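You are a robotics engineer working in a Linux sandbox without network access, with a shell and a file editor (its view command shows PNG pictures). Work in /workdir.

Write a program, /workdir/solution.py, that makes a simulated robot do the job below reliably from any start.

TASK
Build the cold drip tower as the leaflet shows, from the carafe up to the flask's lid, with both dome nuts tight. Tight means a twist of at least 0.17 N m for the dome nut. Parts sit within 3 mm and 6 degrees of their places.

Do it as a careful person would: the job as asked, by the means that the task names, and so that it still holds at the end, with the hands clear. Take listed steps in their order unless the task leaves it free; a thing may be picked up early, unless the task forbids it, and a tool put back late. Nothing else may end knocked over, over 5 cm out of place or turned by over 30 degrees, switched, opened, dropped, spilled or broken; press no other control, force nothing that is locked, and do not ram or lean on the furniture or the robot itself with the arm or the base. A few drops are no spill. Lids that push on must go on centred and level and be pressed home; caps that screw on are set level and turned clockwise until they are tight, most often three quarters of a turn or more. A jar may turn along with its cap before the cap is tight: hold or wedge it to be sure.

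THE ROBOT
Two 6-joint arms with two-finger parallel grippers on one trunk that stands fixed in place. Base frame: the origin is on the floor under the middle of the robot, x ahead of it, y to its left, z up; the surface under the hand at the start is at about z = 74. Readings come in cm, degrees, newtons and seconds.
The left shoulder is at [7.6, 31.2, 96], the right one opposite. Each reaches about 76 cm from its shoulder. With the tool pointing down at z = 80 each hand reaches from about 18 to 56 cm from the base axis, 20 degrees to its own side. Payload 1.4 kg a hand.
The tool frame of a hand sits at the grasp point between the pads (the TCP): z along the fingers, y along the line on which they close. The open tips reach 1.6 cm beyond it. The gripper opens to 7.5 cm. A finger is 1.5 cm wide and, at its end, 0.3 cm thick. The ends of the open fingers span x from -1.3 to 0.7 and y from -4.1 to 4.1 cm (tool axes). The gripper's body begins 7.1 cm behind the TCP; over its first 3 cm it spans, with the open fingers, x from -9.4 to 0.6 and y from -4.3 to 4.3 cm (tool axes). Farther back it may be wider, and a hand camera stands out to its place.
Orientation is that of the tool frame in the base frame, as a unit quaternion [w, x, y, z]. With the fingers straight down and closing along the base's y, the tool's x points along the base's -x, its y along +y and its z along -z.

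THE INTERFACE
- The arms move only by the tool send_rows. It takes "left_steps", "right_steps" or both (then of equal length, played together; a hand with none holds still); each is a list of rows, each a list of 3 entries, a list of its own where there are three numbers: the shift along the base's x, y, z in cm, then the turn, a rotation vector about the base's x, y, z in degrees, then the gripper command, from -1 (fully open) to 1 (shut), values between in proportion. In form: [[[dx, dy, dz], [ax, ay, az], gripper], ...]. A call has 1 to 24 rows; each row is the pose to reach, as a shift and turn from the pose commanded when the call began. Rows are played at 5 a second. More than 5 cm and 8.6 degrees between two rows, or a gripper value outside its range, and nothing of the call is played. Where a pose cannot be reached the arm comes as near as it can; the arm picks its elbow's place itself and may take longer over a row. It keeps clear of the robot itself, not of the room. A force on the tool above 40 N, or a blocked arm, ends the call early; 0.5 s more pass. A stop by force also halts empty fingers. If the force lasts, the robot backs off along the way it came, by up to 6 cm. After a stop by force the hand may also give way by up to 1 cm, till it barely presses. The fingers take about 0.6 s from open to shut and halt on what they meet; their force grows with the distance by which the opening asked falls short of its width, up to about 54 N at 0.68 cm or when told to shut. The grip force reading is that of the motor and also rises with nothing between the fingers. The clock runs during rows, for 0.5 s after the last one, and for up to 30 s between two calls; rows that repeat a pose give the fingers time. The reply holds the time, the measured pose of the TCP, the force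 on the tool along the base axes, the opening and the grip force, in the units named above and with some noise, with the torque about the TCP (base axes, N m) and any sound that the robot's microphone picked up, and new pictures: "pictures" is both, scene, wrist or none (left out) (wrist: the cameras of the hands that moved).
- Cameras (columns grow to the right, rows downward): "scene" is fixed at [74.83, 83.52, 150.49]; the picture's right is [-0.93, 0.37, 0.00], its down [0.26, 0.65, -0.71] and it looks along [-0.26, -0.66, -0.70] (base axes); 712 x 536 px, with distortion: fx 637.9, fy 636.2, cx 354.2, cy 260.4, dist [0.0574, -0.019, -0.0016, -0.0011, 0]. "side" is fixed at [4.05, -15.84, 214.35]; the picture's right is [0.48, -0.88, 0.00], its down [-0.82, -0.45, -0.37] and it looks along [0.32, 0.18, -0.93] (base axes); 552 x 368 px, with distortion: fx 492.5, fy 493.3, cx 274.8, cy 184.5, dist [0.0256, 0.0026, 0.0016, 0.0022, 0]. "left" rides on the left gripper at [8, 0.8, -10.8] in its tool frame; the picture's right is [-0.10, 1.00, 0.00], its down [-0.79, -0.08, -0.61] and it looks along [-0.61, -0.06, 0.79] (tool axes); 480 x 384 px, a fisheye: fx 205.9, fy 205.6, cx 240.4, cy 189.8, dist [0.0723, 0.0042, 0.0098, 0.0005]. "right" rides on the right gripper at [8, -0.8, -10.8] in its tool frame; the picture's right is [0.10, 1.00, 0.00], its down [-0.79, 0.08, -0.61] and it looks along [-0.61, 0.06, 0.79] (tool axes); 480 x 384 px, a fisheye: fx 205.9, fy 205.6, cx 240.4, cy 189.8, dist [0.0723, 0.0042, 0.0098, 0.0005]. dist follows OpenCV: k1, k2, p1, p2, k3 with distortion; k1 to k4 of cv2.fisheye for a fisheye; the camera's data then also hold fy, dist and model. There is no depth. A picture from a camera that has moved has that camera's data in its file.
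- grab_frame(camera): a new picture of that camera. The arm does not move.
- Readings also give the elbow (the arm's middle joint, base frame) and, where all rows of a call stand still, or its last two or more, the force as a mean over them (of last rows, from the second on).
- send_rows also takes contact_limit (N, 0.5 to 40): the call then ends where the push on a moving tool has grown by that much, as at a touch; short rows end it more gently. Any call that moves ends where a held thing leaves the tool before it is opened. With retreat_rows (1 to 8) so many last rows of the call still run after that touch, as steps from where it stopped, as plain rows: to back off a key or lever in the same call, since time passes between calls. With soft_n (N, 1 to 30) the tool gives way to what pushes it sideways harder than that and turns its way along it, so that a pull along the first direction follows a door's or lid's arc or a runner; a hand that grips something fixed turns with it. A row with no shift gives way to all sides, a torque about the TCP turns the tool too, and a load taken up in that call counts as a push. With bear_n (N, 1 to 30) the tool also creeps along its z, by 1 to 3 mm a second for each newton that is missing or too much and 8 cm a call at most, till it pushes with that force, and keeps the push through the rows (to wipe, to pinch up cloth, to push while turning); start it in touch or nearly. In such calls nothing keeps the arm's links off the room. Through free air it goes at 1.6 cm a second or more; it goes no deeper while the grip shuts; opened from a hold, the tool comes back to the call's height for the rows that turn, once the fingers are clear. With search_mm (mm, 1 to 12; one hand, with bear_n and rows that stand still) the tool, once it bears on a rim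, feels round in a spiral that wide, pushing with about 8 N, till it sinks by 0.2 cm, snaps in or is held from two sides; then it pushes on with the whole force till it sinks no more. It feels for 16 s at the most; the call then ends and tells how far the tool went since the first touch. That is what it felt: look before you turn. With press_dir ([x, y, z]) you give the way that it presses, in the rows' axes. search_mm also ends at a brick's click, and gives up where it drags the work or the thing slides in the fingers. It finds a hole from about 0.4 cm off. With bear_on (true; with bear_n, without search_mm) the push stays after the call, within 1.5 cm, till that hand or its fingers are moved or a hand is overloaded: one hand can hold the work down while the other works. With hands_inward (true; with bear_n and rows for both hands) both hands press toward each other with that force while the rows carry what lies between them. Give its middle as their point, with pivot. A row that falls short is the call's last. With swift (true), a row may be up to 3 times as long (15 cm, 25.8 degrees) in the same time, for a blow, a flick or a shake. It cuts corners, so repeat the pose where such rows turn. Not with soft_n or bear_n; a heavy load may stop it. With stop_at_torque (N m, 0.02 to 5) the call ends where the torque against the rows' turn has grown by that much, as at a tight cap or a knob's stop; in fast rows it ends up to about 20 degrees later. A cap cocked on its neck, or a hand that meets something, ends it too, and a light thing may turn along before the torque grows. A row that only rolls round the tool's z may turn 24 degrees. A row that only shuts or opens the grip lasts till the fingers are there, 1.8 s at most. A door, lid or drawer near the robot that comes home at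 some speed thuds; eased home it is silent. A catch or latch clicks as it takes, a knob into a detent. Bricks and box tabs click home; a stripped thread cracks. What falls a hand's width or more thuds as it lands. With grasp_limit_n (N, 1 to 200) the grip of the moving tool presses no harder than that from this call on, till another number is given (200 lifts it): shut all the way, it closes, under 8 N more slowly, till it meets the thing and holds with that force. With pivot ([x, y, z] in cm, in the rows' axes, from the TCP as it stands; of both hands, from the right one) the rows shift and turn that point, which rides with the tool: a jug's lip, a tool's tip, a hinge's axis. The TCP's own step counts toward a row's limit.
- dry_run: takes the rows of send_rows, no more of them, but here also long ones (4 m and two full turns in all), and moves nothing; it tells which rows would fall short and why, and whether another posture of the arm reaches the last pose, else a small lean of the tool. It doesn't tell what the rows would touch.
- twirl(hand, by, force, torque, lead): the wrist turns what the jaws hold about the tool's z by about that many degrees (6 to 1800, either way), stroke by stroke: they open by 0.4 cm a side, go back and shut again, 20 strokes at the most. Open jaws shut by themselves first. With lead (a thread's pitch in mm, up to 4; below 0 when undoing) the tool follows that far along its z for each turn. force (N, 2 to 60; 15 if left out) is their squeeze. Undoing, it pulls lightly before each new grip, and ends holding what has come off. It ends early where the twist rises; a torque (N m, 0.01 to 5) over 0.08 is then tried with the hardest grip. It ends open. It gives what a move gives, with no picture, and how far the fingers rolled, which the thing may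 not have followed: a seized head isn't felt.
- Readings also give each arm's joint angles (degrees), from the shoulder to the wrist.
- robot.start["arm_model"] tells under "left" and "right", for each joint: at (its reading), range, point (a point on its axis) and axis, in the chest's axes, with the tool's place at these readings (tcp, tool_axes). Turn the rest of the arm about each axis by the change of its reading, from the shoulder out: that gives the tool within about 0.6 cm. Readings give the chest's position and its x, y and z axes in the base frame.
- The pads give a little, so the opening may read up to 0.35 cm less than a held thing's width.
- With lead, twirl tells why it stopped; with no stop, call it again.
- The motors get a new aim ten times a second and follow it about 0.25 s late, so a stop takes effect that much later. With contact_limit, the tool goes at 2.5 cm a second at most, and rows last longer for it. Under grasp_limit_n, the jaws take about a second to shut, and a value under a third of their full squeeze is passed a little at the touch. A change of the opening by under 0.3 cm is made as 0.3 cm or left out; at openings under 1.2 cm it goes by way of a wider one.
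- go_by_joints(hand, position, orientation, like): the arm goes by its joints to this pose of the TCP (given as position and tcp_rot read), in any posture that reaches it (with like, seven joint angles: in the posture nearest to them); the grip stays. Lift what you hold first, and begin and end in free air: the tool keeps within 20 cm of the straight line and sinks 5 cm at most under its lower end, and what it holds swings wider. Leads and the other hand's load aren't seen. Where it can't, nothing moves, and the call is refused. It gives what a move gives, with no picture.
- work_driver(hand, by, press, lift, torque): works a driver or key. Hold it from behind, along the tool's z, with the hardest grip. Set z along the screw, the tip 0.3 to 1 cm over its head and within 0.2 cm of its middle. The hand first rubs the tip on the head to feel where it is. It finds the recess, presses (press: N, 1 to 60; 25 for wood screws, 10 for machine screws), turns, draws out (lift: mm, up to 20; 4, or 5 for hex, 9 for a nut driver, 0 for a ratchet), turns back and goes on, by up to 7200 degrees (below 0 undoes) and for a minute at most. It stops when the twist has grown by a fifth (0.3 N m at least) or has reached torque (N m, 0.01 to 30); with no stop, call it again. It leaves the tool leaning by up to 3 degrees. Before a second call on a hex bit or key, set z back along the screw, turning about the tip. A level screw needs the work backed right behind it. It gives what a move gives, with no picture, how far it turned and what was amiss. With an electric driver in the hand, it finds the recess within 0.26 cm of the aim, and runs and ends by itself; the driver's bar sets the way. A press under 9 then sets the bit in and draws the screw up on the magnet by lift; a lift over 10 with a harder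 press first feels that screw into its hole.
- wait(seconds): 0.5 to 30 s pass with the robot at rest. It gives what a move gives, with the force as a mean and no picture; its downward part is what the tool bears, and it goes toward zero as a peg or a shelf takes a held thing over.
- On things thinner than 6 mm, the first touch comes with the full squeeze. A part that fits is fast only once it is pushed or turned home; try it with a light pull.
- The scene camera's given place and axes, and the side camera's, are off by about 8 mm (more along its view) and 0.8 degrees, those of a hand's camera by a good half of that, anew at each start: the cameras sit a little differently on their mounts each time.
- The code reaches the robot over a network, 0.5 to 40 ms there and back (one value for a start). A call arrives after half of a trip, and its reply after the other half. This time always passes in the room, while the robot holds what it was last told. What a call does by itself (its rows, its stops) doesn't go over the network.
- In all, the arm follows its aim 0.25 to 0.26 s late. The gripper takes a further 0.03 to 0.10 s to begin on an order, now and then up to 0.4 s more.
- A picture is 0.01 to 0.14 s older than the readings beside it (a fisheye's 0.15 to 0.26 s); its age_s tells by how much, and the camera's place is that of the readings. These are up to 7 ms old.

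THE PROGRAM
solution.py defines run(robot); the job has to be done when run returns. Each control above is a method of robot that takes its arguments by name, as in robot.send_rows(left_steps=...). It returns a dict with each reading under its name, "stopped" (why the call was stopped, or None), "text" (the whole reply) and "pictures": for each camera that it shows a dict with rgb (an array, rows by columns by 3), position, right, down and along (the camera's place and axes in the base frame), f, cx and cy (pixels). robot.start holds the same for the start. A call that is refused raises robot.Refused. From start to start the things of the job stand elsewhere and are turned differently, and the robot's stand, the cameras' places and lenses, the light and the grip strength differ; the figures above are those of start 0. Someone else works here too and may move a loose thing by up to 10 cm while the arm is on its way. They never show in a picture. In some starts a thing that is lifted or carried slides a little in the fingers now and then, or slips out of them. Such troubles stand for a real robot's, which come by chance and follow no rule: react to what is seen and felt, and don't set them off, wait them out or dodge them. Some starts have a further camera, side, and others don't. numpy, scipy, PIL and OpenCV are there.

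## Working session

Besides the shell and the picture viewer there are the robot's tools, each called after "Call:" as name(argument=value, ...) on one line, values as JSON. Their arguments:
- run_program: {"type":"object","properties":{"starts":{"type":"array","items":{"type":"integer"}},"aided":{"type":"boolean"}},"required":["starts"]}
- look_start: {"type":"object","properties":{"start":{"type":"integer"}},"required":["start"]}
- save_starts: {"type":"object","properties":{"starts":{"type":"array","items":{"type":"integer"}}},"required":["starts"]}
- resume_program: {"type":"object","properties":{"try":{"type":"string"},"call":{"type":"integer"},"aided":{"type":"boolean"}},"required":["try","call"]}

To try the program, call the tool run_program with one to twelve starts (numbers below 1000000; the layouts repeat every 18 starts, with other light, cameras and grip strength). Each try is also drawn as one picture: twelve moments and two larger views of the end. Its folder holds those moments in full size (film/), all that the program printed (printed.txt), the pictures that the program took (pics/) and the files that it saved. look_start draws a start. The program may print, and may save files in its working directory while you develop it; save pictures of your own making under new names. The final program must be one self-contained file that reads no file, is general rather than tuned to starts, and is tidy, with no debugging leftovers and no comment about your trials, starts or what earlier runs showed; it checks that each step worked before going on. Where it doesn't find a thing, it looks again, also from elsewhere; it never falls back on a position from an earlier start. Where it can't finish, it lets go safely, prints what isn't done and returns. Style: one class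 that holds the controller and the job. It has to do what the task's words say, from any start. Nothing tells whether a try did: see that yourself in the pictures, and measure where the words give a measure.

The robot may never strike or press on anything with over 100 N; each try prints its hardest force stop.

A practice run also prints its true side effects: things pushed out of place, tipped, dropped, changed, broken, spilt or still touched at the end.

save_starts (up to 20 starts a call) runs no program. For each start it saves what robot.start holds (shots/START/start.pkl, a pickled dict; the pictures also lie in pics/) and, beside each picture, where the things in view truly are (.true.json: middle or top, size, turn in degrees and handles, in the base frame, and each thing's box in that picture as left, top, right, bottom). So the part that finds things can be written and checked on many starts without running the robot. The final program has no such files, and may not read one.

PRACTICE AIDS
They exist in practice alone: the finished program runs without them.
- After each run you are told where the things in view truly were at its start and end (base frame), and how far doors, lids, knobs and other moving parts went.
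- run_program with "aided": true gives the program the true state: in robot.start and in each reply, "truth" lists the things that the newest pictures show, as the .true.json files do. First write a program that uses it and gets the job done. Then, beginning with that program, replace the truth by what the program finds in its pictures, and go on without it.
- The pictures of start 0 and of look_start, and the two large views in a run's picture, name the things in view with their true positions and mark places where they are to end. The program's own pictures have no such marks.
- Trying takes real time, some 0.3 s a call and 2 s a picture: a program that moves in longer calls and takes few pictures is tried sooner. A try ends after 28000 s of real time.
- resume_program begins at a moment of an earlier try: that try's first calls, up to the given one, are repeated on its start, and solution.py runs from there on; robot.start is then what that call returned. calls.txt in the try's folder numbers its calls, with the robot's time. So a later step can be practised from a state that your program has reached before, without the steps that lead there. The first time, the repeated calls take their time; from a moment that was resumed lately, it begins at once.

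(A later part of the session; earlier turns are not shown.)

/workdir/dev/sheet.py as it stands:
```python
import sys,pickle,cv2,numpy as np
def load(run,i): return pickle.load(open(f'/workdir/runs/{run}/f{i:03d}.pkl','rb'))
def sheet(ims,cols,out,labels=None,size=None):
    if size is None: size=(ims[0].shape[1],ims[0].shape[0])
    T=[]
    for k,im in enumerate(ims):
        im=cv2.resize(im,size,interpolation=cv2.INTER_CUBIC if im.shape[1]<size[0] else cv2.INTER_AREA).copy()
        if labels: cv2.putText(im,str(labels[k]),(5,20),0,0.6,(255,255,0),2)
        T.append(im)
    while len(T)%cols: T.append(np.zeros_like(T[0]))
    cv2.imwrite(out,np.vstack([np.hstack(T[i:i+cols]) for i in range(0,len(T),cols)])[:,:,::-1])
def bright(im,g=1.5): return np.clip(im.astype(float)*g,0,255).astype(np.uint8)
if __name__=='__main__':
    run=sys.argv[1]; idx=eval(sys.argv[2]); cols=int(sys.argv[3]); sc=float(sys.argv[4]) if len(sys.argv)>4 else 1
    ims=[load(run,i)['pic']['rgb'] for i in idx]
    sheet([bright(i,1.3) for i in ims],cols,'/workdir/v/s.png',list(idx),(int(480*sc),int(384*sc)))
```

```bash
cd /workdir/dev; cat geo.py arm.py shapes.py
```

```text
import itertools
from functools import lru_cache
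from types import SimpleNamespace as Record

import cv2
import numpy as np
from scipy.spatial import ConvexHull
from scipy.spatial.distance import cdist
from scipy.spatial.transform import Rotation

# ---------------------------------------------------------------- poses (cm, degrees)

UP = np.array([0.0, 0.0, 1.0])


def unit(v):
    v = np.asarray(v, float)
    return v / (np.sqrt((v * v).sum(-1, keepdims=True)) + 1e-12)


def norm(v):
    return float(np.linalg.norm(v))


def wrap(angle, period=360.0):
    return (angle + period / 2) % period - period / 2


def turn(rotvec):
    return cv2.Rodrigues(np.radians(np.asarray(rotvec, float)))[0]


def turn_of(matrix):
    return np.degrees(Rotation.from_matrix(matrix).as_rotvec())


def yaw(angle):
    return turn([0, 0, angle])


def heading(v):
    return float(np.degrees(np.arctan2(v[1], v[0])))


def toward(angle):
    return np.array([np.cos(np.radians(angle)), np.sin(np.radians(angle)), 0.0])


def pose(rotation=None, position=(0, 0, 0)):
    T = np.eye(4)
    if rotation is not None:
        T[:3, :3] = rotation
    T[:3, 3] = position
    return T


def inverse(T):
    return pose(T[:3, :3].T, -T[:3, :3].T @ T[:3, 3])


def apply(T, points):
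    return np.asarray(points, float) @ T[:3, :3].T + T[:3, 3]


def shifted(T, shift):
    return pose(T[:3, :3], T[:3, 3] + shift)


def raised(T, height):
    return shifted(T, height * UP)


def twisted(T, twist):
    """T shifted by twist[:3] and turned about its own origin by twist[3:]."""
    return pose(turn(twist[3:]) @ T[:3, :3], T[:3, 3] + twist[:3])


def twist_between(A, B):
    return np.concatenate([B[:3, 3] - A[:3, 3], turn_of(B[:3, :3] @ A[:3, :3].T)])


def lever(offset):
    """The matrix that carries a twist over to a point at this offset."""
    M = np.eye(6)
    M[:3, 3:] = np.radians(np.cross(np.eye(3), offset)).T
    return M


def about(point, rotvec):
    """The motion that turns round a point."""
    R = turn(rotvec)
    return pose(R, np.asarray(point) - R @ point)


def swing(a, b):
    """The shortest rotation vector that takes direction a to direction b."""
    axis = np.cross(a, b)
    return unit(axis) * np.degrees(np.arctan2(norm(axis), np.dot(a, b)))


def lean_of(T):
    return norm(swing(T[:3, 2], UP))


def tool_axes(azimuth, tilt, roll=0.0):
    """Fingers that point down, leaned forward by tilt along the azimuth."""
    return yaw(azimuth) @ turn([0, -tilt, 0]) @ np.diag([-1.0, 1.0, -1.0]) @ yaw(roll)


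def azimuth_of(T):
    return heading(T[:3, 1]) - 90


def steps_between(A, B, stride, swivel):
    """Even steps from A, which is left out, to B."""
    twist = twist_between(A, B)
    count = max(1, int(np.ceil(max(norm(twist[:3]) / stride, norm(twist[3:]) / swivel))))
    return [twisted(A, twist * k / count) for k in range(1, count + 1)]


def steps_through(poses, stride, swivel):
    return [T for A, B in zip(poses, poses[1:]) for T in steps_between(A, B, stride, swivel)]
from geo import *

# ---------------------------------------------------------------- the arms

SHOULDERS = {'left': np.array([6.0, 30.0, 96.0]), 'right': np.array([6.0, -30.0, 96.0])}
SHOULDER_OFFSET, UPPER_ARM, FOREARM, ELBOW_BEND, WRIST_LINK = 2.0, 26.4, 25.23, 13.76, 7.41
WRIST_TO_TCP = np.array([4.4, 0.0, 16.65])
JOINT_LIMITS = np.array([[-140, 140], [-88, 118], [ELBOW_BEND + 8, 175], [-88, 88], [-88, 88], [-118, 118]])


def posture(side, T):
    """The joint angles, axes and places that put the tool at T, or None out of reach."""
    wrist = T[:3, 3] - T[:3, :3] @ WRIST_TO_TCP
    offset = wrist - SHOULDERS[side]
    sweep = heading(offset)
    ahead, across = toward(sweep), toward(sweep + 90)
    z = T[:3, 2]
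    pitch = np.arctan2(z @ ahead, z[2]) % (2 * np.pi)
    link = np.sin(pitch) * ahead + np.cos(pitch) * UP
    hinge = np.cos(pitch) * ahead - np.sin(pitch) * UP
    span = offset - SHOULDER_OFFSET * ahead - WRIST_LINK * link
    cosine = (span @ span - UPPER_ARM ** 2 - FOREARM ** 2) / (2 * UPPER_ARM * FOREARM)
    if abs(cosine) > 1:
        return None
    bend = np.arccos(cosine)
    lift = np.arctan2(span @ ahead, span[2]) - np.arctan2(FOREARM * np.sin(bend), UPPER_ARM + FOREARM * cosine)
    shoulder = SHOULDERS[side] + SHOULDER_OFFSET * ahead
    elbow = shoulder + UPPER_ARM * (np.sin(lift) * ahead + np.cos(lift) * UP)
    lift, bend, pitch = np.degrees([lift, bend + np.radians(ELBOW_BEND), pitch])
    angles = np.array([sweep, lift, bend, pitch - lift - bend, np.degrees(np.arcsin(z @ across)),
                       heading([hinge @ T[:3, 0], -hinge @ T[:3, 1]])])
    return Record(angles=angles, axes=np.array([UP, across, across, across, -hinge, z]),
                  places=np.array([SHOULDERS[side], shoulder, elbow, shoulder + span, wrist, wrist]),
                  margin=min((angles - JOINT_LIMITS[:, 0]).min(), (JOINT_LIMITS[:, 1] - angles).min()))


def joint_rates(side, T):
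    """The tool's twist per degree of each joint."""
    joints = posture(side, T)
    if joints is None:
        return joint_rates(side, shifted(T, 0.02 * (SHOULDERS[side] - T[:3, 3])))
    return np.hstack([np.radians(np.cross(joints.axes, T[:3, 3] - joints.places)), joints.axes]).T


def link_balls(joints):
    """Centres and radii of balls that cover the arm from its upper link to the wrist."""
    _, shoulder, elbow, knuckle, wrist, _ = joints.places
    centres = [(shoulder + elbow) / 2, elbow, *np.linspace(elbow, knuckle, 5)[1:], wrist,
               wrist + 2.5 * joints.axes[4], wrist - 2.5 * joints.axes[4]]
    return np.array(centres), np.array([5.0, 6.0, 4.5, 4.0, 4.0, 4.5, 4.2, 4.0, 4.0])
from geo import *

# ---------------------------------------------------------------- shapes

# Each material's chroma (log red/green, log blue/green, against the table's), its spread, and its range of log brightness.
COLOURS = dict(
    walnut=(0.15, -0.04, 0.07, 0.09, 3.2, 4.6), brass=(0.1, -0.5, 0.16, 0.2, 3.4, 5.2), steel=(-0.06, 0.1, 0.08, 0.11, 3.7, 5.5),
    white=(-0.135, 0.215, 0.045, 0.06, 4.0, 5.6), red=(0.55, 0.04, 0.17, 0.1, 3.2, 4.8), beech=(0.05, -0.07, 0.05, 0.07, 4.1, 5.2),
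    blue=(-0.27, 0.43, 0.13, 0.2, 3.3, 4.5), maroon=(0.33, 0.06, 0.2, 0.11, 3.3, 4.5), brown=(0.11, -0.08, 0.12, 0.12, 3.1, 4.3),
    glass=(-0.12, 0.1, 0.2, 0.2, 3.6, 5.4), tray=(-0.25, 0.2, 0.06, 0.07, 3.7, 4.9), black=(0, 0, 0.2, 0.25, 0, 3.8))
TABLE = 74.0
TRAY_FLOOR = 0.4
ROD_SPAN, ROD_TOP, SLEEVE_TOP, BASE_TOP = 7.8, 27.6, 13.5, 2.15
RODS = ((-ROD_SPAN, 0), (ROD_SPAN, 0))


def cone(r0, z0, r1, z1, colour, at=(0, 0), kind='cone', spacing=1.0):
    return Record(kind=kind, r0=r0, z0=z0, r1=r1, z1=z1, at=np.array(at, float), colour=colour, spacing=spacing, flat=False,
                  opaque=kind != 'bore' and colour != 'glass', middle=np.array([*at, (z0 + z1) / 2]))


def bore(r, z, colour, at=(0, 0)):
    return cone(r, z, r, z, colour, at, kind='bore')


def band(r, z0, z1, colour):
    return cone(r, z0, r, z1, colour, kind='band')


def lathe(colour, *profile):
    """Stacked cones from (radius, height) points."""
    solids = [cone(*a, *b, colour) for a, b in zip(profile, profile[1:]) if b[1] > a[1]]
    for solid, above in zip(solids, solids[1:] + [None]):
        solid.flat = colour != 'glass' and solid.r1 > 1.5 and (above is None or above.r0 < solid.r1)
    return solids


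def hull(corners, colour=None, lines=(), opaque=True, spacing=1.0):
    corners = np.array(list(corners), float)
    planes = ConvexHull(corners).equations
    planes = planes[np.unique(planes.round(4), axis=0, return_index=True)[1]]
    return Record(kind='hull', corners=corners, planes=planes, colour=colour, lines=lines, opaque=opaque, spacing=spacing,
                  middle=corners.mean(0))


def box(xs, ys, zs, opaque=True):
    return hull(itertools.product(xs, ys, zs), opaque=opaque)


def slab(hx, hy, corner, z0, z1, colour, opaque=True, spacing=1.5, shadowed=False):
    """A plate with rounded corners; the lower edges of a shadowed one are of no use in a picture."""
    arcs = np.radians(np.arange(4)[:, None] * 90 + (np.linspace(0, 90, 4) if corner else np.zeros(1)))
    signs = np.array([[1, 1], [-1, 1], [-1, -1], [1, -1]])[:, None]
    outline = (signs * [hx - corner, hy - corner] + corner * np.stack([np.cos(arcs), np.sin(arcs)], -1)).reshape(-1, 2)
    low, high = (np.c_[outline, np.full(len(outline), z)] for z in (z0, z1))
    lines = [(high[i - 1], high[i], True) for i in range(len(outline))] + [(a, b, False) for a, b in zip(low, high)]
    lines += [(low[i - 1], low[i], False) for i in range(len(outline)) if not shadowed]
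    return hull(np.vstack([low, high]), colour, lines, opaque, spacing)


def solid_balls(solid):
    """Balls (x, y, z, radius) that stand for a solid when clearances are measured."""
    if solid.kind == 'hull':
        low, high = solid.corners.min(0), solid.corners.max(0)
        axes = [np.linspace(a, b, 2 + int((b - a) / (1.2 * solid.spacing))) for a, b in zip(low, high)]
        points = np.array(list(itertools.product(*axes)))
        depth = (points @ solid.planes[:, :3].T + solid.planes[:, 3]).max(1)
        points = np.vstack([solid.corners, points[np.abs(depth) < 0.5]])
        return np.c_[points, np.full(len(points), 0.05)]
    balls = []
    for t in np.linspace(0, 1, 2 + int((solid.z1 - solid.z0) / 0.9)):
        r, z = solid.r0 + t * (solid.r1 - solid.r0), solid.z0 + t * (solid.z1 - solid.z0)
        if r < 0.85:
            balls.append([*solid.at, z, r])
        else:
            balls += [[*(solid.at + r * toward(a)[:2]), z, 0.05] for a in np.linspace(0, 360, int(6 * r) + 2)[1:]]
    return np.array(balls)


def shape(solids):
    for solid in solids:
        solid.skin = solid_balls(solid)[:, :3] if solid.kind == 'hull' else np.array([
            [*(solid.at + r * toward(a)[:2]), z] for r, z in ((solid.r0, solid.z0), (solid.r1, solid.z1)) for a in range(0, 360, 20)])
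    balls = np.vstack([solid_balls(solid) for solid in solids])
    low, high = (balls[:, :3] - balls[:, 3:] * [1, 1, 0]).min(0), (balls[:, :3] + balls[:, 3:] * [1, 1, 0]).max(0)
    is_round = all(s.kind != 'hull' for s in solids)
    outer = slab(high[0], high[1], high[0] - 0.01 if is_round else 0, low[2], high[2], None)
    return Record(solids=solids, balls=balls, middle=(low + high) / 2, size=norm(high - low) / 2, radius=high[0],
                  height=high[2], round=is_round, outer=outer)


SHAPES = dict(
    base=shape([slab(11, 6.5, 0, 0.3, BASE_TOP, 'walnut', spacing=2, shadowed=True), bore(3.0, BASE_TOP, 'walnut')] + [
        solid for at in RODS for solid in (cone(0.77, BASE_TOP, 0.77, SLEEVE_TOP, 'brass', at, spacing=2),
                                           cone(0.38, SLEEVE_TOP, 0.38, ROD_TOP - 0.25, 'steel', at, spacing=2),
                                           cone(0.38, ROD_TOP - 0.25, 0.2, ROD_TOP, 'steel', at, spacing=2))]),
    shelf=shape([slab(9.5, 2.89, 1.17, 0, 1.2, 'walnut'), bore(2.1, 1.2, 'walnut')] + [bore(0.5, 1.2, 'walnut', at) for at in RODS]),
    tray=shape([slab(13.5, 15.1, 1.3, 0, 0.85, 'tray', opaque=False, spacing=3, shadowed=True)]),
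    carafe=shape(lathe('glass', (2.92, 0), (2.92, 5.7), (2.11, 7.55)) + [band(2.13, 7.55, 8.56, 'brown')]),
    beaker=shape(lathe('glass', (1.9, 0), (1.9, 1.2), (2.8, 1.2), (2.8, 6.18)) + [band(2.82, 6.18, 7.19, 'maroon')]),
    flask=shape(lathe('glass', (1.13, 0), (1.13, 2.75), (2.89, 2.75), (2.89, 8.51)) + [band(2.91, 8.51, 9.5, 'blue')]),
    collar=shape(lathe('white', (1.55, 0), (1.55, 0.87), (2.5, 0.87), (2.5, 2.18)) + [bore(2.19, 2.18, 'white')]),
    dish=shape(lathe('white', (2.3, 0), (2.3, 0.65), (2.9, 0.65), (2.9, 1.7)) + [bore(2.13, 1.7, 'white')]),
    filter=shape(lathe('white', (2.37, 0), (2.37, 0.57), (0.3, 0.57), (0.3, 3.2), (0.69, 3.2), (0.69, 4.52), (0.54, 4.68))),
    seal=shape(lathe('red', (1.76, 0), (1.76, 1.46), (2.21, 1.46), (2.21, 2.25)) + [bore(1.21, 2.25, 'red')]),
    lid=shape(lathe('beech', (2.45, 0), (2.45, 0.65), (2.94, 0.65), (2.94, 1.34), (2.83, 1.5), (0.78, 1.5), (0.78, 2.88), (0.58, 3.08))),
    valve=shape(lathe('brass', (0.1, 0), (0.72, 1.45), (1.97, 1.45), (1.97, 2.17), (2.48, 2.17), (2.48, 4)) + [bore(1.84, 4, 'brass')]),
    nut=shape(lathe('brass', (1.2, 0), (1.2, 1.15), (1.04, 1.72), (0.85, 2.02), (0.33, 2.37))),
    spacer=shape(lathe('brass', (0.79, 0), (0.79, 10.5))))


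@lru_cache(maxsize=None)
def hand_shape(side, gap):
    """The gripper and its camera in the tool's frame."""
    tip = [(x, y, 1.62) for x in (0.65, -0.4) for y in (0, 0.3)]
    neck = [(0.65, 0, -1.13), (0.65, 0.78, -1.13), (-2.95, 0, -1.13), (-2.95, 0.6, -1.13)]
    root = list(itertools.product((0.75, -6.2), (0, 2.65), (-4.7, -5.6)))
    horn = list(itertools.product((0.75, -9.4), (0, 2.65), (-4.7, -5.6))) + [(0.75, 0, -7.2), (-9.4, 0, -7.2)]
    solids = [hull((np.array(corners) + [0, gap / 2, 0]) * [1, sign, 1])
              for corners in (tip + neck, neck + root, horn) for sign in (-1, 1)]
    y = 0.8 if side == 'left' else -0.8
    solids += [box((-9.4, 0.8), (-3.2, 3.2), (-7.2, -5.3)), box((-9.4, 0.8), (-4.9, 4.9), (-8.8, -6.9)),
               box((-7.5, -1.3), (-3.1, 3.1), (-16, -8.8)), box((-1.3, 8), (-1.3, 1.3), (-11.5, -10.3), opaque=False),
               box((6.5, 9.5), (y - 1.2, y + 1.2), (-12.3, -9.3), opaque=False)]
    hand = shape(solids)
    most = max(len(solid.planes) for solid in solids)
    hand.planes = np.array([np.resize(solid.planes, (most, 4)) for solid in solids])
    hand.corners = np.vstack([solid.corners for solid in solids])
    hand.owners = np.concatenate([np.full(len(solid.corners), i) for i, solid in enumerate(solids)])
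    return hand


def finger_outline(gap):
    """Points on the fingers' outline as their own camera sees it, with tangents, outward directions and colours."""
    lines = (((0.63, 0.29, 1.52), (0.64, 0.75, -1.13), 12, 1), ((0.64, 0.75, -1.13), (0.65, 1.62, -3.2), 14, 1),
             ((-1.01, -0.01, 1.03), (-4.75, 0.2, -3.24), 20, -1))
    rows = []
    for sign, (a, b, count, outward) in itertools.product((-1, 1), lines):
        a, b = ((np.array(p) + [0, gap / 2, 0]) * [1, sign, 1] for p in (a, b))
        rows += [(a + (k + 0.5) / count * (b - a), unit(b - a), [0, sign * outward, 0], COLOURS['black'], 1) for k in range(count)]
    return [np.array(column, float) for column in zip(*rows)]


def body(name, T):
    return Record(name=name, T=np.array(T), shape=SHAPES[name], holder=None, grip=None, slot=None)


def middle_of(thing):
    return apply(thing.T, thing.shape.middle)


def among(thing, things):
    return any(thing is other for other in things)


def upright_rests(name):
    """The poses in which a thing stands as it is laid out, relative to a point of the table."""
    height = dict(base=0.0, tray=0.0, shelf=1.3).get(name, TRAY_FLOOR)
    return [pose(yaw(angle), height * UP) for angle in ([0] if SHAPES[name].round else np.arange(0, 180, 7.5))]


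def overlap(a, b):
    reach = sum(thing.shape.outer.corners[:, 1].max() for thing in (a, b))
    return 'tray' not in (a.name, b.name) and norm((middle_of(a) - middle_of(b))[:2]) < 0.8 * reach


def beyond(thing, points):
    """How far points lie outside a thing's ground plan."""
    return (np.abs(apply(inverse(thing.T), points)[..., :2]) - thing.shape.outer.corners[:, :2].max(0)).max(-1)
```

```bash
cd /workdir/dev; cat vision.py debug.py
```

```text
from geo import *
from shapes import *

# ---------------------------------------------------------------- pictures

EDGE_NOISE, EDGE_BIAS, EDGES_THAT_COUNT = 0.7, 0.2, 50


def camera_pose(picture):
    u, _, vt = np.linalg.svd(np.array([picture['right'], picture['down'], picture['along']], float).T)
    return pose(u @ vt, picture['position'])


def make_view(picture, eye, cast):
    """A hand camera's picture with its log brightness and chroma; eye is the camera's pose."""
    rgb = picture['rgb'].astype(np.float32)
    log = np.log(cv2.GaussianBlur(rgb, (0, 0), 0.7) + 6)
    tone = np.dstack([np.log(rgb.mean(2) + 12), log[..., 0] - log[..., 1] - cast[0], log[..., 2] - log[..., 1] - cast[1]])
    return Record(rgb=rgb, tone=tone.astype(np.float32), eye=eye, f=np.array([picture['f'], picture['fy']]),
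                  c=np.array([picture['cx'], picture['cy']]), k=np.asarray(picture['dist'], float))


def pixels(view, points):
    q = (points - view.eye[:3, 3]) @ view.eye[:3, :3]
    r = np.hypot(q[..., 0], q[..., 1]) + 1e-9
    t = np.arctan2(r, q[..., 2])
    bent = t * np.polyval(np.r_[view.k[::-1], 1.0], t * t)
    return q[..., :2] * (bent / r)[..., None] * view.f + view.c


def sample(image, uv):
    uv = np.asarray(uv, np.float32)
    return cv2.remap(image, uv[..., 0], uv[..., 1], cv2.INTER_LINEAR, borderMode=cv2.BORDER_REPLICATE)


def in_picture(view, uv, border=3):
    u, v = uv[..., 0], uv[..., 1]
    height, width = view.rgb.shape[:2]
    inside = (u > border) & (u < width - 1 - border) & (v > border) & (v < height - 1 - border)
    return inside & (np.hypot(u - view.c[0], v - view.c[1]) < 1.12 * view.f[0])


def table_chroma(view):
    """The chroma of the bare table, which is the brighter part of the area ahead."""
    uv = pixels(view, np.array(list(itertools.product(range(32, 72, 2), range(-16, 36, 2), [TABLE]))))
    tone = sample(view.tone, uv[in_picture(view, uv)][None])[0]
    return np.median(tone[tone[:, 0] > np.median(tone[:, 0]), 1:], 0)


def crosses(solid, eye, ends):
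    """Which of the segments from the eye to the ends pass through a solid."""
    ray = ends - eye
    if solid.kind == 'hull':
        rate, depth = ray @ solid.planes[:, :3].T, solid.planes[:, :3] @ eye + solid.planes[:, 3]
        t = -depth / np.where(np.abs(rate) < 1e-9, 1e-9, rate)
        entering = rate < -1e-9
        return np.maximum(np.where(entering, t, 0).max(1), 0) < np.minimum(np.where(entering, 1, t).min(1), 1)
    dz = np.where(np.abs(ray[:, 2]) < 1e-9, 1e-9, ray[:, 2])
    ta, tb = (solid.z0 - eye[2]) / dz, (solid.z1 - eye[2]) / dz
    lo, hi = np.maximum(np.minimum(ta, tb), 0), np.minimum(np.maximum(ta, tb), 1)
    slope = (solid.r1 - solid.r0) / (solid.z1 - solid.z0)
    r, dr, e = solid.r0 + slope * (eye[2] - solid.z0), slope * dz, eye[:2] - solid.at
    a, b, c = (ray[:, :2] ** 2).sum(1) - dr * dr, ray[:, :2] @ e - r * dr, e @ e - r * r
    a = np.where(np.abs(a) < 1e-9, 1e-9, a)
    if solid.kind == 'band':
        root = np.sqrt(np.maximum(b * b - a * c, 0))
        t = np.stack([-b - root, -b + root]) / a
        return (root > 0) & ((t > lo) & (t < hi)).any(0)
    t = np.stack([lo, hi, np.clip(-b / a, lo, np.maximum(lo, hi))])
    return (lo < hi) & ((a * t * t + 2 * b * t + c).min(0) < 0)


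def hidden(eye, points, things):
    """Which of the points the things hide from the eye."""
    rays = unit(points - eye)
    ends, blocked = points - 0.12 * rays, np.zeros(len(points), bool)
    for thing in things:
        offset = middle_of(thing) - eye
        along = np.clip(rays @ offset, 0, np.linalg.norm(points - eye, axis=1))
        if not (np.linalg.norm(offset - along[:, None] * rays, axis=1) < thing.shape.size).any():
            continue
        back = inverse(thing.T)
        local_eye, local_ends = apply(back, eye), apply(back, ends)
        for solid in thing.shape.solids:
            if solid.opaque:
                blocked |= crosses(solid, local_eye, local_ends)
    return blocked


def solid_edges(solid, eye, step):
    """Candidate edges of a solid in its own frame: points, tangents, points within the material, and which are creases."""
    out = []

    def ring(r, z, within, crease):
        count = int(np.clip(2 * np.pi * r / step, 12, 72))
        a = (np.arange(count) + 0.5) * 2 * np.pi / count + np.arctan2(*(eye[:2] - solid.at)[::-1])
        radial, centre = np.stack([np.cos(a), np.sin(a), 0 * a], 1), np.append(solid.at, 0)
        tangents = radial[:, [1, 0, 2]] * [-1, 1, 0]
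        out.append((centre + z * UP + r * radial, tangents, centre + within[1] * UP + within[0] * radial, crease))

    def line(a, b, within, crease=False):
        count = int(np.clip(round(norm(b - a) / step), 1, 40))
        points = a + np.outer((np.arange(count) + 0.5) / count, b - a)
        out.append((points, np.tile(unit(b - a), (count, 1)), np.tile(within, (count, 1)), crease))

    if solid.kind == 'hull':
        for a, b, upper in solid.lines:
            line(a, b, np.append(solid.middle[:2], a[2] - 0.01) if upper else solid.middle, upper and eye[2] > a[2] + 2)
    elif solid.kind == 'bore':
        ring(solid.r0, solid.z0, (solid.r0 + 0.2, solid.z0), True)
    else:
        e = eye[:2] - solid.at
        steepness = (eye[2] - solid.z1) / (norm(e) + 1e-9) if solid.flat else 0
        if solid.kind == 'band':
            for z in (solid.z0, solid.z1):
                ring(solid.r0, z, (solid.r0, solid.middle[2]), True)
        else:
            ring(solid.r1, solid.z1, (0, solid.z1 if steepness > 0.35 else solid.middle[2]), steepness > 0.35)
            if steepness < 0.9:
                ring(solid.r0, solid.z0, (0, solid.middle[2]), False)
        cosine = (solid.r0 + (solid.r1 - solid.r0) * (eye[2] - solid.z0) / (solid.z1 - solid.z0)) / (norm(e) + 1e-9)
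        if abs(cosine) < 0.95 and steepness < 0.9:
            for sign in (-1, 1):
                radial = toward(heading(e) + sign * np.degrees(np.arccos(cosine)))
                line(np.append(solid.at, solid.z0) + solid.r0 * radial, np.append(solid.at, solid.z1) + solid.r1 * radial, solid.middle)
    points, tangents, within = (np.vstack([o[i] for o in out]) for i in range(3))
    return points, tangents, within, np.concatenate([np.full(len(o[0]), o[3]) for o in out])


def outline_of(view, thing, spacing=3.0):
    """A thing's contours and creases in its own frame, with tangents, outward directions, colours and weights."""
    eye = apply(inverse(thing.T), view.eye[:3, 3])
    found = []
    for solid in thing.shape.solids:
        step = spacing * solid.spacing * max(norm(solid.middle - eye), 8.0) / view.f[0]
        points, tangents, within, crease = solid_edges(solid, eye, step)
        outward = unit(np.cross(points - eye, tangents))
        outward *= np.where(((within - points) * outward).sum(1) > 0, -1, 1)[:, None]
        beside = eye + 3 * (points - eye + outward * np.linalg.norm(points - eye, axis=1)[:, None] * 0.5 / view.f[0])
        keep = np.ones(len(points), bool)
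        for other in thing.shape.solids:
            if other.kind in ('cone', 'hull') and other.colour == solid.colour:
                keep &= ~crosses(other, eye, beside)
        keep |= crease
        found.append((points[keep], tangents[keep], outward[keep], np.tile(COLOURS[solid.colour], (keep.sum(), 1)),
                      np.full(keep.sum(), 0.2 if solid.colour == 'glass' else 1.0)))
    return [np.concatenate(column) for column in zip(*found)]


def project(view, T, outline):
    """An outline at pose T as edges in the picture, with their normals and their motion per cm."""
    points, tangents, outward = apply(T, outline[0]), outline[1] @ T[:3, :3].T, outline[2] @ T[:3, :3].T
    uv = pixels(view, points)
    rate = (pixels(view, points[:, None] + 0.01 * np.eye(3)) - uv[:, None]).transpose(0, 2, 1) * 100
    normal = unit(np.einsum('nij,nj->ni', rate, tangents)[:, ::-1] * [1, -1])
    normal *= np.sign(np.einsum('ni,nij,nj->n', normal, rate, outward))[:, None]
    return Record(points=points, uv=uv, normal=normal, rate=rate, colours=outline[3], weights=outline[4])


def seen_outline(view, thing, others, spacing=3.0):
    outline = outline_of(view, thing, spacing)
    points = apply(thing.T, outline[0])
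    keep = in_picture(view, pixels(view, points))
    keep[keep] = ~hidden(view.eye[:3, 3], points[keep], [thing, *others])
    return [column[keep] for column in outline]


def twist_rate(edges, origin):
    """How the edges move in the picture per unit of twist about the origin."""
    return np.concatenate([edges.rate, np.radians(np.cross((edges.points - origin)[:, None, :], edges.rate))], -1)


def likeness(tone, colours):
    """How well tones fit materials."""
    miss = ((tone[..., 1:] - colours[..., :2]) / colours[..., 2:4]) ** 2
    light = np.maximum(np.maximum(colours[..., 4] - tone[..., 0], tone[..., 0] - colours[..., 5]), 0) / 0.3
    return 1 / (1 + (0.25 * (miss[..., 0] + miss[..., 1]) + light * light) ** 2)


def edge_score(view, inside, outside, colours):
    inner, outer = sample(view.tone, inside), sample(view.tone, outside)
    step = (inner - outer) ** 2
    contrast = step[..., 0] + 5 * (step[..., 1] + step[..., 2])
    return contrast / (contrast + 0.04) * (0.15 + 0.85 * likeness(inner, colours)) * (1 - 0.4 * likeness(outer, colours))


def search(view, edges, rate, count=1500):
    """The mix of the rate's columns, each about one at the most, that lays the edges best on the picture."""
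    pick = np.linspace(0, len(edges.uv) - 1, min(len(edges.uv), 140)).astype(int)
    uv, normal, colours, weights, rate = (a[pick].astype(np.float32) for a in (edges.uv, edges.normal, edges.colours, edges.weights, rate))
    width = float(np.sqrt((rate ** 2).sum((1, 2)).mean()))
    random = np.random.default_rng(0)
    best = np.zeros((1, 6), np.float32)
    for scale, keep in ((1.15, 30), (0.4, 12), (0.16, 5), (0.06, 1)):
        trials = np.repeat(best, count // len(best), 0)
        trials = np.vstack([best, trials + scale * random.standard_normal(trials.shape)]).astype(np.float32)
        moved = uv + (trials @ rate.reshape(-1, 6).T).reshape(len(trials), -1, 2)
        reach = normal * float(np.clip(0.25 * width * scale, 1.3, 3.5))
        score = edge_score(view, moved - reach, moved + reach, colours)
        score = (score * in_picture(view, moved)) @ weights / weights.sum() - 0.003 * (trials ** 2).sum(1)
        best = trials[np.argsort(-score)[:keep]]
        count = max(count // 2, 200)
        if width * scale < 1.5:
            break
    return best[0]


def find_edges(view, edges, reach):
    """How far along its normal the picture shows each edge, and how clearly."""
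    steps = np.arange(-reach - 1, reach + 1.01, 0.5)
    line = edges.uv[:, None] + steps[:, None] * edges.normal[:, None]
    side = edges.normal[:, None, ::-1] * [0.8, -0.8]
    profile = (sample(view.rgb, line - side) + sample(view.rgb, line) + sample(view.rgb, line + side)) / 3
    slope = profile[:, 2:] - profile[:, :-2]
    grey = slope.mean(2, keepdims=True)
    slope = np.sqrt(grey[..., 0] ** 2 + 4 * ((slope - grey) ** 2).mean(2))
    strength = slope / (0.5 * profile[:, 1:-1].mean(2) + 25)
    middle = steps[2:-2]
    peak = (slope[:, 1:-1] >= slope[:, :-2]) & (slope[:, 1:-1] > slope[:, 2:])
    fits = 0.3 + 0.7 * likeness(sample(view.tone, line[:, 2:-2] - 1.5 * edges.normal[:, None]), edges.colours[:, None])
    clear = strength[:, 1:-1] ** 2 / (strength[:, 1:-1] ** 2 + 0.01) * fits * peak
    index = np.argmax(clear * np.exp(-0.5 * (middle / (0.8 * reach)) ** 2), 1)
    rows = np.arange(len(index))
    a, b, c = (slope[rows, index + i] for i in range(3))
    return middle[index] + 0.25 * np.clip((a - c) / np.minimum(a - 2 * b + c, -1e-6), -1, 1), clear[rows, index]


def fit(view, start, covariance, outline_at):
    """Lays an outline on the picture, beginning at a pose whose twist has this covariance.

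    Gives the pose, the share of the edges that were found, and the picture's evidence on the twist in information form;
    None where too little of the outline is in view."""
    outline = outline_at(start)
    if outline[4].sum() < 10:
        return None
    covariance = covariance + 1e-8 * np.eye(6)
    root = np.linalg.cholesky(covariance)
    edges = project(view, start, outline)
    twist = root @ search(view, edges, twist_rate(edges, start[:3, 3]) @ root)
    prior = np.zeros((7, 7))
    prior[:6, :6], prior[6, 6] = np.linalg.inv(covariance), EDGE_BIAS ** -2
    estimate = np.append(twist, 0.0)
    for reach, renew in ((3, True), (2.5, False), (2, True), (1.5, False)):
        T = twisted(start, estimate[:6])
        outline = outline_at(T) if renew else outline
        if outline[4].sum() < 10:
            return None
        edges = project(view, T, outline)
        offset, clear = find_edges(view, edges, reach)
        rows = np.c_[np.einsum('ni,nij->nj', edges.normal, twist_rate(edges, T[:3, 3])), np.ones(len(offset))]
        offset = offset + rows[:, :6] @ estimate[:6]
        for width in (reach, reach / 2, max(reach / 3, 0.7)):
            weight = clear * np.sqrt(edges.weights) / (1 + ((offset - rows @ estimate) / width) ** 2) ** 2
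            weight *= min(1.0, EDGES_THAT_COUNT / (weight.sum() + 1e-9)) / EDGE_NOISE ** 2
            information, evidence = (rows.T * weight) @ rows, (rows.T * weight) @ offset
            estimate = np.linalg.solve(information + prior, evidence)
    found = (np.abs(offset - rows @ estimate) < 0.8) * np.minimum(clear / 0.4, 1)
    link = information[:6, 6] / (information[6, 6] + prior[6, 6])
    tint = likeness(sample(view.tone, (edges.uv - 1.5 * edges.normal)[None])[0], edges.colours)
    return Record(T=twisted(start, estimate[:6]), count=edges.weights.sum(), share=np.average(found, weights=edges.weights),
                  tint=np.average(tint, weights=edges.weights),
                  information=information[:6, :6] - np.outer(link, information[6, :6]), evidence=evidence[:6] - link * evidence[6])


def fit_thing(view, thing, covariance, others):
    return fit(view, thing.T, covariance, lambda T: seen_outline(view, Record(T=T, shape=thing.shape), others))


def fit_mount(view, mount, gap):
    """Where the camera truly sits on the hand, from the outline of the fingers."""
    spread = lever(-mount[:3, 3]) @ np.diag([0.4, 0.4, 0.45, 0.3, 0.3, 0.3])
    result = fit(Record(**{**vars(view), 'eye': mount}), np.eye(4), spread @ spread.T, lambda T: finger_outline(gap))
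    return inverse(result.T) @ mount


def covered(view, things):
    """A mask of the picture's border and of what these things fill in it."""
    grid = np.dstack(np.meshgrid(np.arange(view.rgb.shape[1]), np.arange(view.rgb.shape[0])))
    mask = (~in_picture(view, grid)).astype(np.uint8)
    for thing in things:
        for solid in thing.shape.solids:
            points = apply(thing.T, solid.skin)
            points = points[unit(points - view.eye[:3, 3]) @ view.eye[:3, 2] > 0.2]
            if solid.opaque and solid.kind != 'band' and len(points) > 3:
                cv2.fillConvexPoly(mask, cv2.convexHull(pixels(view, points).round().astype(np.int32)), 1)
    return mask


def scan(view, name, rests, cells, step, mask):
    """Tries a shape in each of these resting poses at each cell of the table. Gives the best distinct poses with their scores."""
    shape, foot, scored = SHAPES[name], view.eye[:3, 3] * [1, 1, 0], []
    cells = cells[sample(mask, pixels(view, cells + UP)[None])[0] == 0] if shape.size < 8 else cells
    cells = cells[(unit(cells - view.eye[:3, 3]) @ view.eye[:3, 2] > 0.4) & (np.linalg.norm(cells - view.eye[:3, 3], axis=1) < 75)]
    if not len(cells):
        return []
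    radial = unit((cells - foot) * [1, 1, 0])
    frames = np.stack([radial, np.cross(UP, radial), 0 * radial + UP], 1).astype(np.float32)
    distance = np.linalg.norm((cells - foot)[:, :2], axis=1)
    rings = (np.arctan2(distance, view.eye[2, 3] - TABLE) / 0.2).astype(int)
    for ring, rest in itertools.product(np.unique(rings), rests):
        chosen = np.flatnonzero(rings == ring)
        model = Record(T=shifted(rest, foot + [distance[chosen].mean(), 0, TABLE]), shape=shape)
        outline = outline_of(view, model)
        index = np.flatnonzero(~hidden(view.eye[:3, 3], apply(model.T, outline[0]), [model]) & (outline[4] > 0.5))
        points, _, outward, colours, _ = (column[index[np.linspace(0, len(index) - 1, 40).astype(int)]] for column in outline)
        inside, outside = (pixels(view, apply(rest, points + sign * 0.55 * step * outward) @ frames[chosen] + cells[chosen, None])
                           for sign in (-1, 1))
        open_ = (sample(mask, inside) | sample(mask, outside)) == 0
        score = (edge_score(view, inside, outside, colours) * open_).sum(1) / (0.7 * open_.sum(1) + 12)
        scored += [(score[k], pose(frames[chosen[k]].T, cells[chosen[k]]) @ rest, rest) for k in np.argsort(-score)[:40]]
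    best = []
    for score, T, rest in sorted(scored, key=lambda pair: -pair[0]):
        if all(norm(apply(T, shape.middle) - apply(other, shape.middle)) > 2.5 * step for _, other, _ in best):
            best.append((score, T, rest))
            if len(best) == 5:
                break
    return best


def table_cells(low, high, step):
    xs, ys = (np.arange(a, b, step) for a, b in zip(low, high))
    return np.array(list(itertools.product(xs, ys, [TABLE])))
# dev wrapper: logs, saves frames and states; uses truth where a detector is missing
import sys,os,pickle,time,traceback,json
sys.path.insert(0,'/workdir/dev')
from job import *
import dv,world
np.set_printoptions(precision=2,suppress=True,linewidth=200)
class Counting:
    def __init__(s,robot,n=0): s.r=robot; s.n=n; s.start=robot.start; s.Refused=robot.Refused; s.last=None
    def __getattr__(s,k):
        def f(**kw):
            s.n+=1; s.last=getattr(s.r,k)(**kw); return s.last
        return f
class Dev(TowerBuilder):
    nframe=0; truth=None
    def say(s,*a): print(f'[{s.robot.n} {s.reply["time"]:.0f}s]',*a,file=open('log.txt','a'))
    def view(s,side):
        v=super().view(side); r=s.robot.last; s.truth=r.get('truth'); s.lastpic=r['pictures'][side]; s.lastview=v; return v
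    def dump(s,tag):
        v=s.lastview; pic=dict(s.lastpic)
        rec=dict(cam=v.side,tag=tag,pic=pic,truth=s.truth,read={k:x for k,x in s.reply.items() if k not in('pictures','text','truth')},eye=s.tool(v.side)@s.mount[v.side],mount=s.mount[v.side],cast=s.cast[v.side],
                 things=[(t.name,t.T.copy(),t.holder) for t in s.things+s.trays],tools={h:s.tool(h) for h in SIDES},call=s.robot.n)
        pickle.dump(rec,open(f'f{s.nframe:03d}.pkl','wb')); s.nframe+=1
    def true_of(s,t):
        c=[x for x in s.truth or [] if dv.NAMES[x['name']]==t.name]
        m=apply(t.T,[0,0,t.shape.height/2])
        return min(c,key=lambda x:norm(m-x['centre'])) if c else None
    def off(s,t):
        x=s.true_of(t)
        if x is None: return ''
        return f'err{apply(t.T,[0,0,t.shape.height/2])-x["centre"]} lean {lean_of(t.T):.1f}/{x["tilt"]}'
    def sight(s,view,thing,window=None):
        import job
        keep=job.fit_thing; out=[]
        job.fit_thing=lambda *a:(out.append(keep(*a)),out[-1])[1]
        try: r=super().sight(view,thing,window)
        finally: job.fit_thing=keep
        s.shares.append(f'{thing.name[:4]}:'+('-' if out[0] is None else f'{out[0].share:.2f}/{out[0].count:.0f}'))
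        return r
    shares=[]
    def look(s,side,*things):
        s.shares=[]; r=super().look(side,*things)
        s.say(f'  f{s.nframe} look',side[0],' '.join(s.shares),s.off(things[-1]) if things else ''); s.dump('look'); r.dumped=1; return r
    def inspect(s,side,thing,support):
        super().inspect(side,thing,support)
        a,b=s.true_of(thing),s.true_of(support)
        s.say('   miss',s.misfit(thing,s.place(s.step)),'true',None if not(a and b) else (np.array(a['centre'])-[0,0,a['size'][2]/2]-np.array(b['centre'])+[0,0,b['size'][2]/2]),'F',s.reply[side+'_contact_force'],'lag',twist_between(s.reading(side),s.command[side])[:3],'gap',s.gap(side))
    def seat(s,side,thing,step): s.step=step; s.say('seat',thing.name); return super().seat(side,thing,step)
    def pick(s,side,thing,grasp):
        T=thing.T@grasp; s.say('pick',thing.name,side,'az %.0f tilt %.0f'%(azimuth_of(T),180-lean_of(T))); super().pick(side,thing,grasp)
        s.say(' gap',s.gap(side),'grip moved',twist_between(inverse(grasp),thing.grip))
    def let_go(s,side,thing): s.say('let go'); super().let_go(side,thing)
    def play(s,paths,**o):
        c=super().play(paths,**o)
        if c: s.say('CUT',c)
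        return c
    def save(s,tag=None):
        st={k:v for k,v in vars(s).items() if k not in('robot','reply','lastview','lastpic')}; st['old_reply']={k:x for k,x in s.reply.items() if k not in('pictures','truth')}
        pickle.dump((s.robot.n,st),open(f'state_{tag or len(s.tower)-1}.pkl','wb')); s.say('== saved',tag or len(s.tower)-1)
    def add_part(s,*a): s.save(); super().add_part(*a)
    def survey(s):
        if not s.tower: super().survey()
    def find(s,view,names,*a):
        n=len(s.P); s.shares=[]; super().find(view,names,*a)
        s.say(f'  f{s.nframe} find',view.side[0],names,' '.join(s.shares),' | '.join(f'{t.name} '+(s.off(t) if t.name!='tray' else f'{t.T[:2,3]} {heading(t.T[:3,0]):.0f}') for t in s.things+s.trays if t.slot.start>=n))
        if getattr(view,'dumped',0)==0: s.dump('find'); view.dumped=1
def run(robot,resume=None,action=None):
    R=Counting(robot); b=Dev(R)
    if resume:
        R.n,st=pickle.load(open(resume,'rb')); vars(b).update(st)
        for t in b.things+b.trays: t.shape=SHAPES[t.name]
    t=time.time()
    try: (action or Dev.build)(b)
    except Exception as e: traceback.print_exc(file=open('log.txt','a')); print(repr(e),'at part',len(b.tower)); b.save('end')
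    print('parts',len(b.tower)-1,'wall',round(time.time()-t),'cpu',round(time.process_time()))
def offline(path):
    n,st=pickle.load(open(path,'rb')); b=Dev.__new__(Dev); vars(b).update(st); b.reply=st.get('old_reply'); b.robot=Record(n=n)
    for t in b.things+b.trays: t.shape=SHAPES[t.name]
    return b
```

```bash
cd /workdir/dev; cat dv.py world.py fitshape.py; ls ../start0 ../start0/pics ../shots | head -50
```

```text
# dev helpers for vision
import sys,pickle,json,time,glob
sys.path.insert(0,'/workdir/dev')
from vision import *
from sheet import load,sheet,bright
np.set_printoptions(precision=2,suppress=True,linewidth=180)
NAMES={'drip tower base':'base','small carafe':'carafe','drip collar':'collar','tower shelf':'shelf','spacer tube':'spacer','grounds beaker':'beaker','stem filter':'filter','spreader dish':'dish','drip valve':'valve','flask seal':'seal','water flask':'flask','flask lid':'lid','dome nut':'nut'}
def read_pose(r,h):
    q=r[h+'_tcp_rot']; return pose(Rotation.from_quat([q[1],q[2],q[3],q[0]]).as_matrix(),r[h+'_position'])
def nominal_mount(h):
    s=1 if h=='left' else -1
    R=np.array([[-0.0995*s,0.995,0],[-0.7882,-0.0788*s,-0.6103],[-0.6073,-0.0607*s,0.7922]]).T
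    u,_,vt=np.linalg.svd(R); return pose(u@vt,[8,0.8*s,-10.8])
def truth_bodies(truth):
    B=[]
    for t in truth:
        b=body(NAMES[t['name']],pose(yaw(t['yaw']),np.array(t['centre'])-[0,0,t['size'][2]/2])); b.tilt=t['tilt']
        if t['tilt']==0: b.T[2,3]=t['foot_top_z'][0]
        B.append(b)
    return B
def frame_view(f,mount=None,cast=(0,0)):
    h=f['cam']; T=read_pose(f['read'],h); M=inverse(T)@camera_pose(f['pic'])
    v=make_view(f['pic'],T@(M if mount is None else mount),cast); v.read=T; v.hand=h; v.given=M; v.gap=f['read'][h+'_finger_gap']
    v.mount=M if mount is None else mount
    return v
def hand_body(v): return Record(name='hand',T=v.eye@inverse(v.mount),shape=hand_shape(v.hand,round(v.gap,1)))
def start_frames(s):
    d=pickle.load(open(f'/workdir/shots/{s}/start.pkl','rb'))
    tr={}
    for c in ('scene','side','left','right'):
        try:
            for t in json.load(open(f'/workdir/shots/{s}/pics/000_{c}.true.json'))['things']: tr[(t['name'],tuple(t['centre']))]=t
        except FileNotFoundError: pass
    return [dict(cam=h,pic=d['pictures'][h],read=d,truth=list(tr.values())) for h in ('left','right')]
def overlay(v,bodies,sc=2,gain=None,others=None,crop=None,flip=False):
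    g=gain or 150/np.percentile(v.rgb,80)
    im=cv2.resize(np.clip(v.rgb*g,0,255).astype(np.uint8),None,fx=sc,fy=sc,interpolation=cv2.INTER_CUBIC)
    for b in bodies:
        ol=seen_outline(v,b,[o for o in (bodies if others is None else others) if o is not b])
        if not len(ol[0]): continue
        e=project(v,b.T,ol)
        o,c=find_edges(v,e,2)
        for uv,oo,cc in zip(e.uv,o,c):
            p=np.round(((uv+.5)*sc-.5)*16).astype(int)
            cv2.circle(im,tuple(int(x) for x in p),int(8+2*sc),(0,255,0) if abs(oo)<1 and cc>.25 else (255,0,255),-1,cv2.LINE_AA,4)
    if crop is not None:
        (x,y),r=crop; im=cv2.getRectSubPix(im,(int(2*r*sc),int(2*r*sc)),(float((x+.5)*sc-.5),float((y+.5)*sc-.5)))
    return im[::-1,::-1].copy() if flip else im
def locate_cam(v,B,sp=np.array([.35,.35,.35,3,3,3])):
    """camera pose from true bodies: fits the whole scene as one outline in the tool's frame"""
    tool=v.eye@inverse(v.mount); hb=hand_body(v); eye0=v.eye.copy()
    O=pose(None,tool[:3,3])
    def ol(T):
        M=T@inverse(O); cols=[]
        Bs=[Record(name=b.name,T=M@b.T,shape=b.shape) for b in B]
        for b,b0 in zip(Bs,B):
            o=seen_outline(v,b,[x for x in Bs if x is not b]+[hb]); L=inverse(O)@b0.T
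            cols.append([apply(L,o[0]),o[1]@L[:3,:3].T,o[2]@L[:3,:3].T,o[3],o[4]])
        return [np.concatenate(c) for c in zip(*cols)]
    r=fit(v,O,np.diag(sp**2),ol)
    if r is None: return None
    v.eye=O@inverse(r.T)@eye0
    return r
def upright(v,T,half,zc,n=440,gamma=.7):
    """pinhole patch of a body, its axis upright; returns image and projector"""
    c=apply(T,[0,0,zc]); eye=v.eye[:3,3]; D=norm(c-eye); d=(c-eye)/D
    r=unit(np.cross(d,T[:3,2])); dn=np.cross(d,r); g=(np.arange(n)-(n-1)/2)*2*half/n
    uv=pixels(v,c+g[None,:,None]*r+g[:,None,None]*dn).astype(np.float32)
    im=cv2.remap(v.rgb,uv[...,0],uv[...,1],cv2.INTER_CUBIC); im=np.clip(im/np.percentile(im,99),0,1)**gamma*255
    def to(W):
        Q=np.asarray(W,float)-eye
        return np.stack([Q@r,Q@dn],-1)/(Q@d)[...,None]*D*n/(2*half)+(n-1)/2
    return im.astype(np.uint8),to
def patch(v,b,half,zc,n=440,others=(),dots=True):
    im,to=upright(v,b.T,half,zc,n)
    if dots:
        ol=seen_outline(v,b,[o for o in others if o is not b])
        if len(ol[0]):
            e=project(v,b.T,ol)
            o,c=find_edges(v,e,2)
            for p,oo,cc in zip(to(e.points),o,c): cv2.circle(im,tuple(int(a) for a in np.round(p*16)),22,(0,255,0) if abs(oo)<.6 and cc>.25 else (255,0,255),-1,cv2.LINE_AA,4)
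    return im
def find_mount(f):
    v=frame_view(f); return fit_mount(v,nominal_mount(f['cam']),v.gap),1
def mounts(s): return {f['cam']:find_mount(f)[0] for f in start_frames(s)}
def located(sel=lambda run,i,s:True,cast=None):
    for run,i,s,eye,M in pickle.load(open('/workdir/dev/frames.pkl','rb')):
        if not sel(run,i,s): continue
        f=load(run,i); v=frame_view(f,M,cast_of(run,s,f['cam'])); v.eye=eye; v.B=truth_bodies(f['truth']); v.key=(run,i); v.start=s; v.frame=f
        yield v
@lru_cache(None)
def cast_of(run,s,h):
    f=start_frames(s)[h=='right'] if s<18 else load(run,int(h=='right'))
    return tuple(table_chroma(frame_view(f)))
from dv import *
from plan import *
def layout(s):
    B=truth_bodies(start_frames(s)[0]['truth'])
    v=[b for b in B if b.name=='valve'][0]; f=[b for b in B if b.name=='filter'][0]
    def tray(b,off):
        R=yaw(wrap(heading(b.T[:3,0]),180) ); R=R if R[0,1]>0 else R@yaw(180)
        return body('tray',pose(R,(b.T[:3,3]+R@[0,off,0])*[1,1,0]+[0,0,74]))
    for b in B:
        if b.shape.round: b.T0=b.T.copy()
    tr=[tray(f,0),tray(v,7.3)]
    for b in B:
        if b.shape.round: b.T[:3,:3]=np.eye(3)
    return B,tr
SEQ=[('carafe',0,1.75),('collar',0,9.44),('shelf',0,13.5),('beaker',0,13.5),('filter',0,15.0),('dish',0,20.04),('spacer',1,14.7),('spacer',-1,14.7),('shelf',0,25.2),('nut',1,26.4),('nut',-1,26.4),('valve',0,24.23),('seal',0,26.77),('flask',0,26.27),('lid',0,35.12)]
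def feas(s,baseT=None,show=True):
    B,tr=layout(s); room=room_round(tr[1]); base=[b for b in B if b.name=='base'][0]
    if baseT is not None: base.T=baseT
    done=[];out=[]
    for nm,x,z in SEQ:
        place=base.T@pose(None,[7.8*x,0,z]); entry=HANDLING[nm].entry if z!=25.2 else 2.4
        c=[b for b in B if b.name==nm and not any(b is d for d in done)]
        P=[(plan_transfer(b,place,entry,balls_of([o for o in B if o is not b]),room),b) for b in c]
        p,b=max(P,key=lambda p:p[0].score); b.T=place; done.append(b)
        out.append((nm,getattr(p,'side','-')[0],getattr(p,'worst',-9),lean_of(p.grasp@pose(turn([180,0,0]))) if hasattr(p,'grasp') else 0))
    if show: print('%2d'%s,' '.join(f'{n[:3]}:{h}{t:.0f}{"*" if w<.9 else " "}{w:4.1f}' for n,h,w,t in out))
    return out
if __name__=='__main__':
    for s in range(18):
        t=time.time()
        try: feas(s)
        except Exception as e: print(s,repr(e))
    print(time.time()-t)
from dv import *
from scipy.spatial import cKDTree
def fit_shape(make,p0,items,sig=(.1,.1,.06,.4,.4,.4),psig=.3,iters=4,show=True):
    """items: list of (view, T, others[, cov]); returns params"""
    keys=list(p0); p=np.array([p0[k] for k in keys],float); n=len(p); P0=p.copy()
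    mk=lambda q:make(Record(**dict(zip(keys,q))))
    for it in range(iters):
        S=mk(p); Sd=[mk(p+.02*np.eye(n)[j]) for j in range(n)]
        A=np.eye(n)/psig**2; b=(P0-p)/psig**2; sh=[]; out=[]
        for v,T,others,*c in items:
            C=c[0] if c else np.diag(np.array(sig)**2)
            r=fit_thing(v,Record(T=T,shape=S),C,others)
            if r is None or r.share<.45: continue
            sh.append(r.share); out.append((v,r.T,others))
            e=project(v,r.T,seen_outline(v,Record(T=r.T,shape=S),others)); o,cl=find_edges(v,e,2 if it<2 else 1.5)
            w=cl*np.sqrt(e.weights)/(1+(o/(1.2 if it<2 else .7))**2)**2/.5**2
            J=np.zeros((len(o),n))
            for j in range(n):
                d=project(v,r.T,outline_of(v,Record(T=r.T,shape=Sd[j]),3.))
                dist,k=cKDTree(np.c_[d.points,d.normal*.3]).query(np.c_[e.points,e.normal*.3])
                J[:,j]=np.where(dist<.6,((d.uv[k]-e.uv)*unit(e.normal+d.normal[k])).sum(1)/.02,0)
            G=np.c_[np.einsum('ni,nij->nj',e.normal,twist_rate(e,r.T[:3,3])),np.ones(len(o))]
            pr=np.zeros((7,7)); pr[:6,:6]=np.linalg.inv(C); pr[6,6]=1/.15**2
            GG=(G.T*w)@G+pr; GJ=(G.T*w)@J; g=(G.T*w)@o-pr@np.r_[twist_between(T,r.T),0]
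            A+=(J.T*w)@J-GJ.T@np.linalg.solve(GG,GJ); b+=(J.T*w)@o-GJ.T@np.linalg.solve(GG,g)
        p=p+np.linalg.solve(A,b)
    if show: print(len(sh),'share %.2f'%np.mean(sh),' '.join(f'{k}={x:.3f}({s*1000:.0f})' for k,x,s in zip(keys,p,np.sqrt(np.diag(np.linalg.inv(A))))))
    return p,out
../shots:
0
1
10
11
12
13
14
15
16
17
2
3
4
5
6
7
8
9

../start0:
pics

../start0/pics:
000_left.json
000_left.png
000_right.json
000_right.png
000_scene.json
000_scene.png
000_side.json
000_side.png
```

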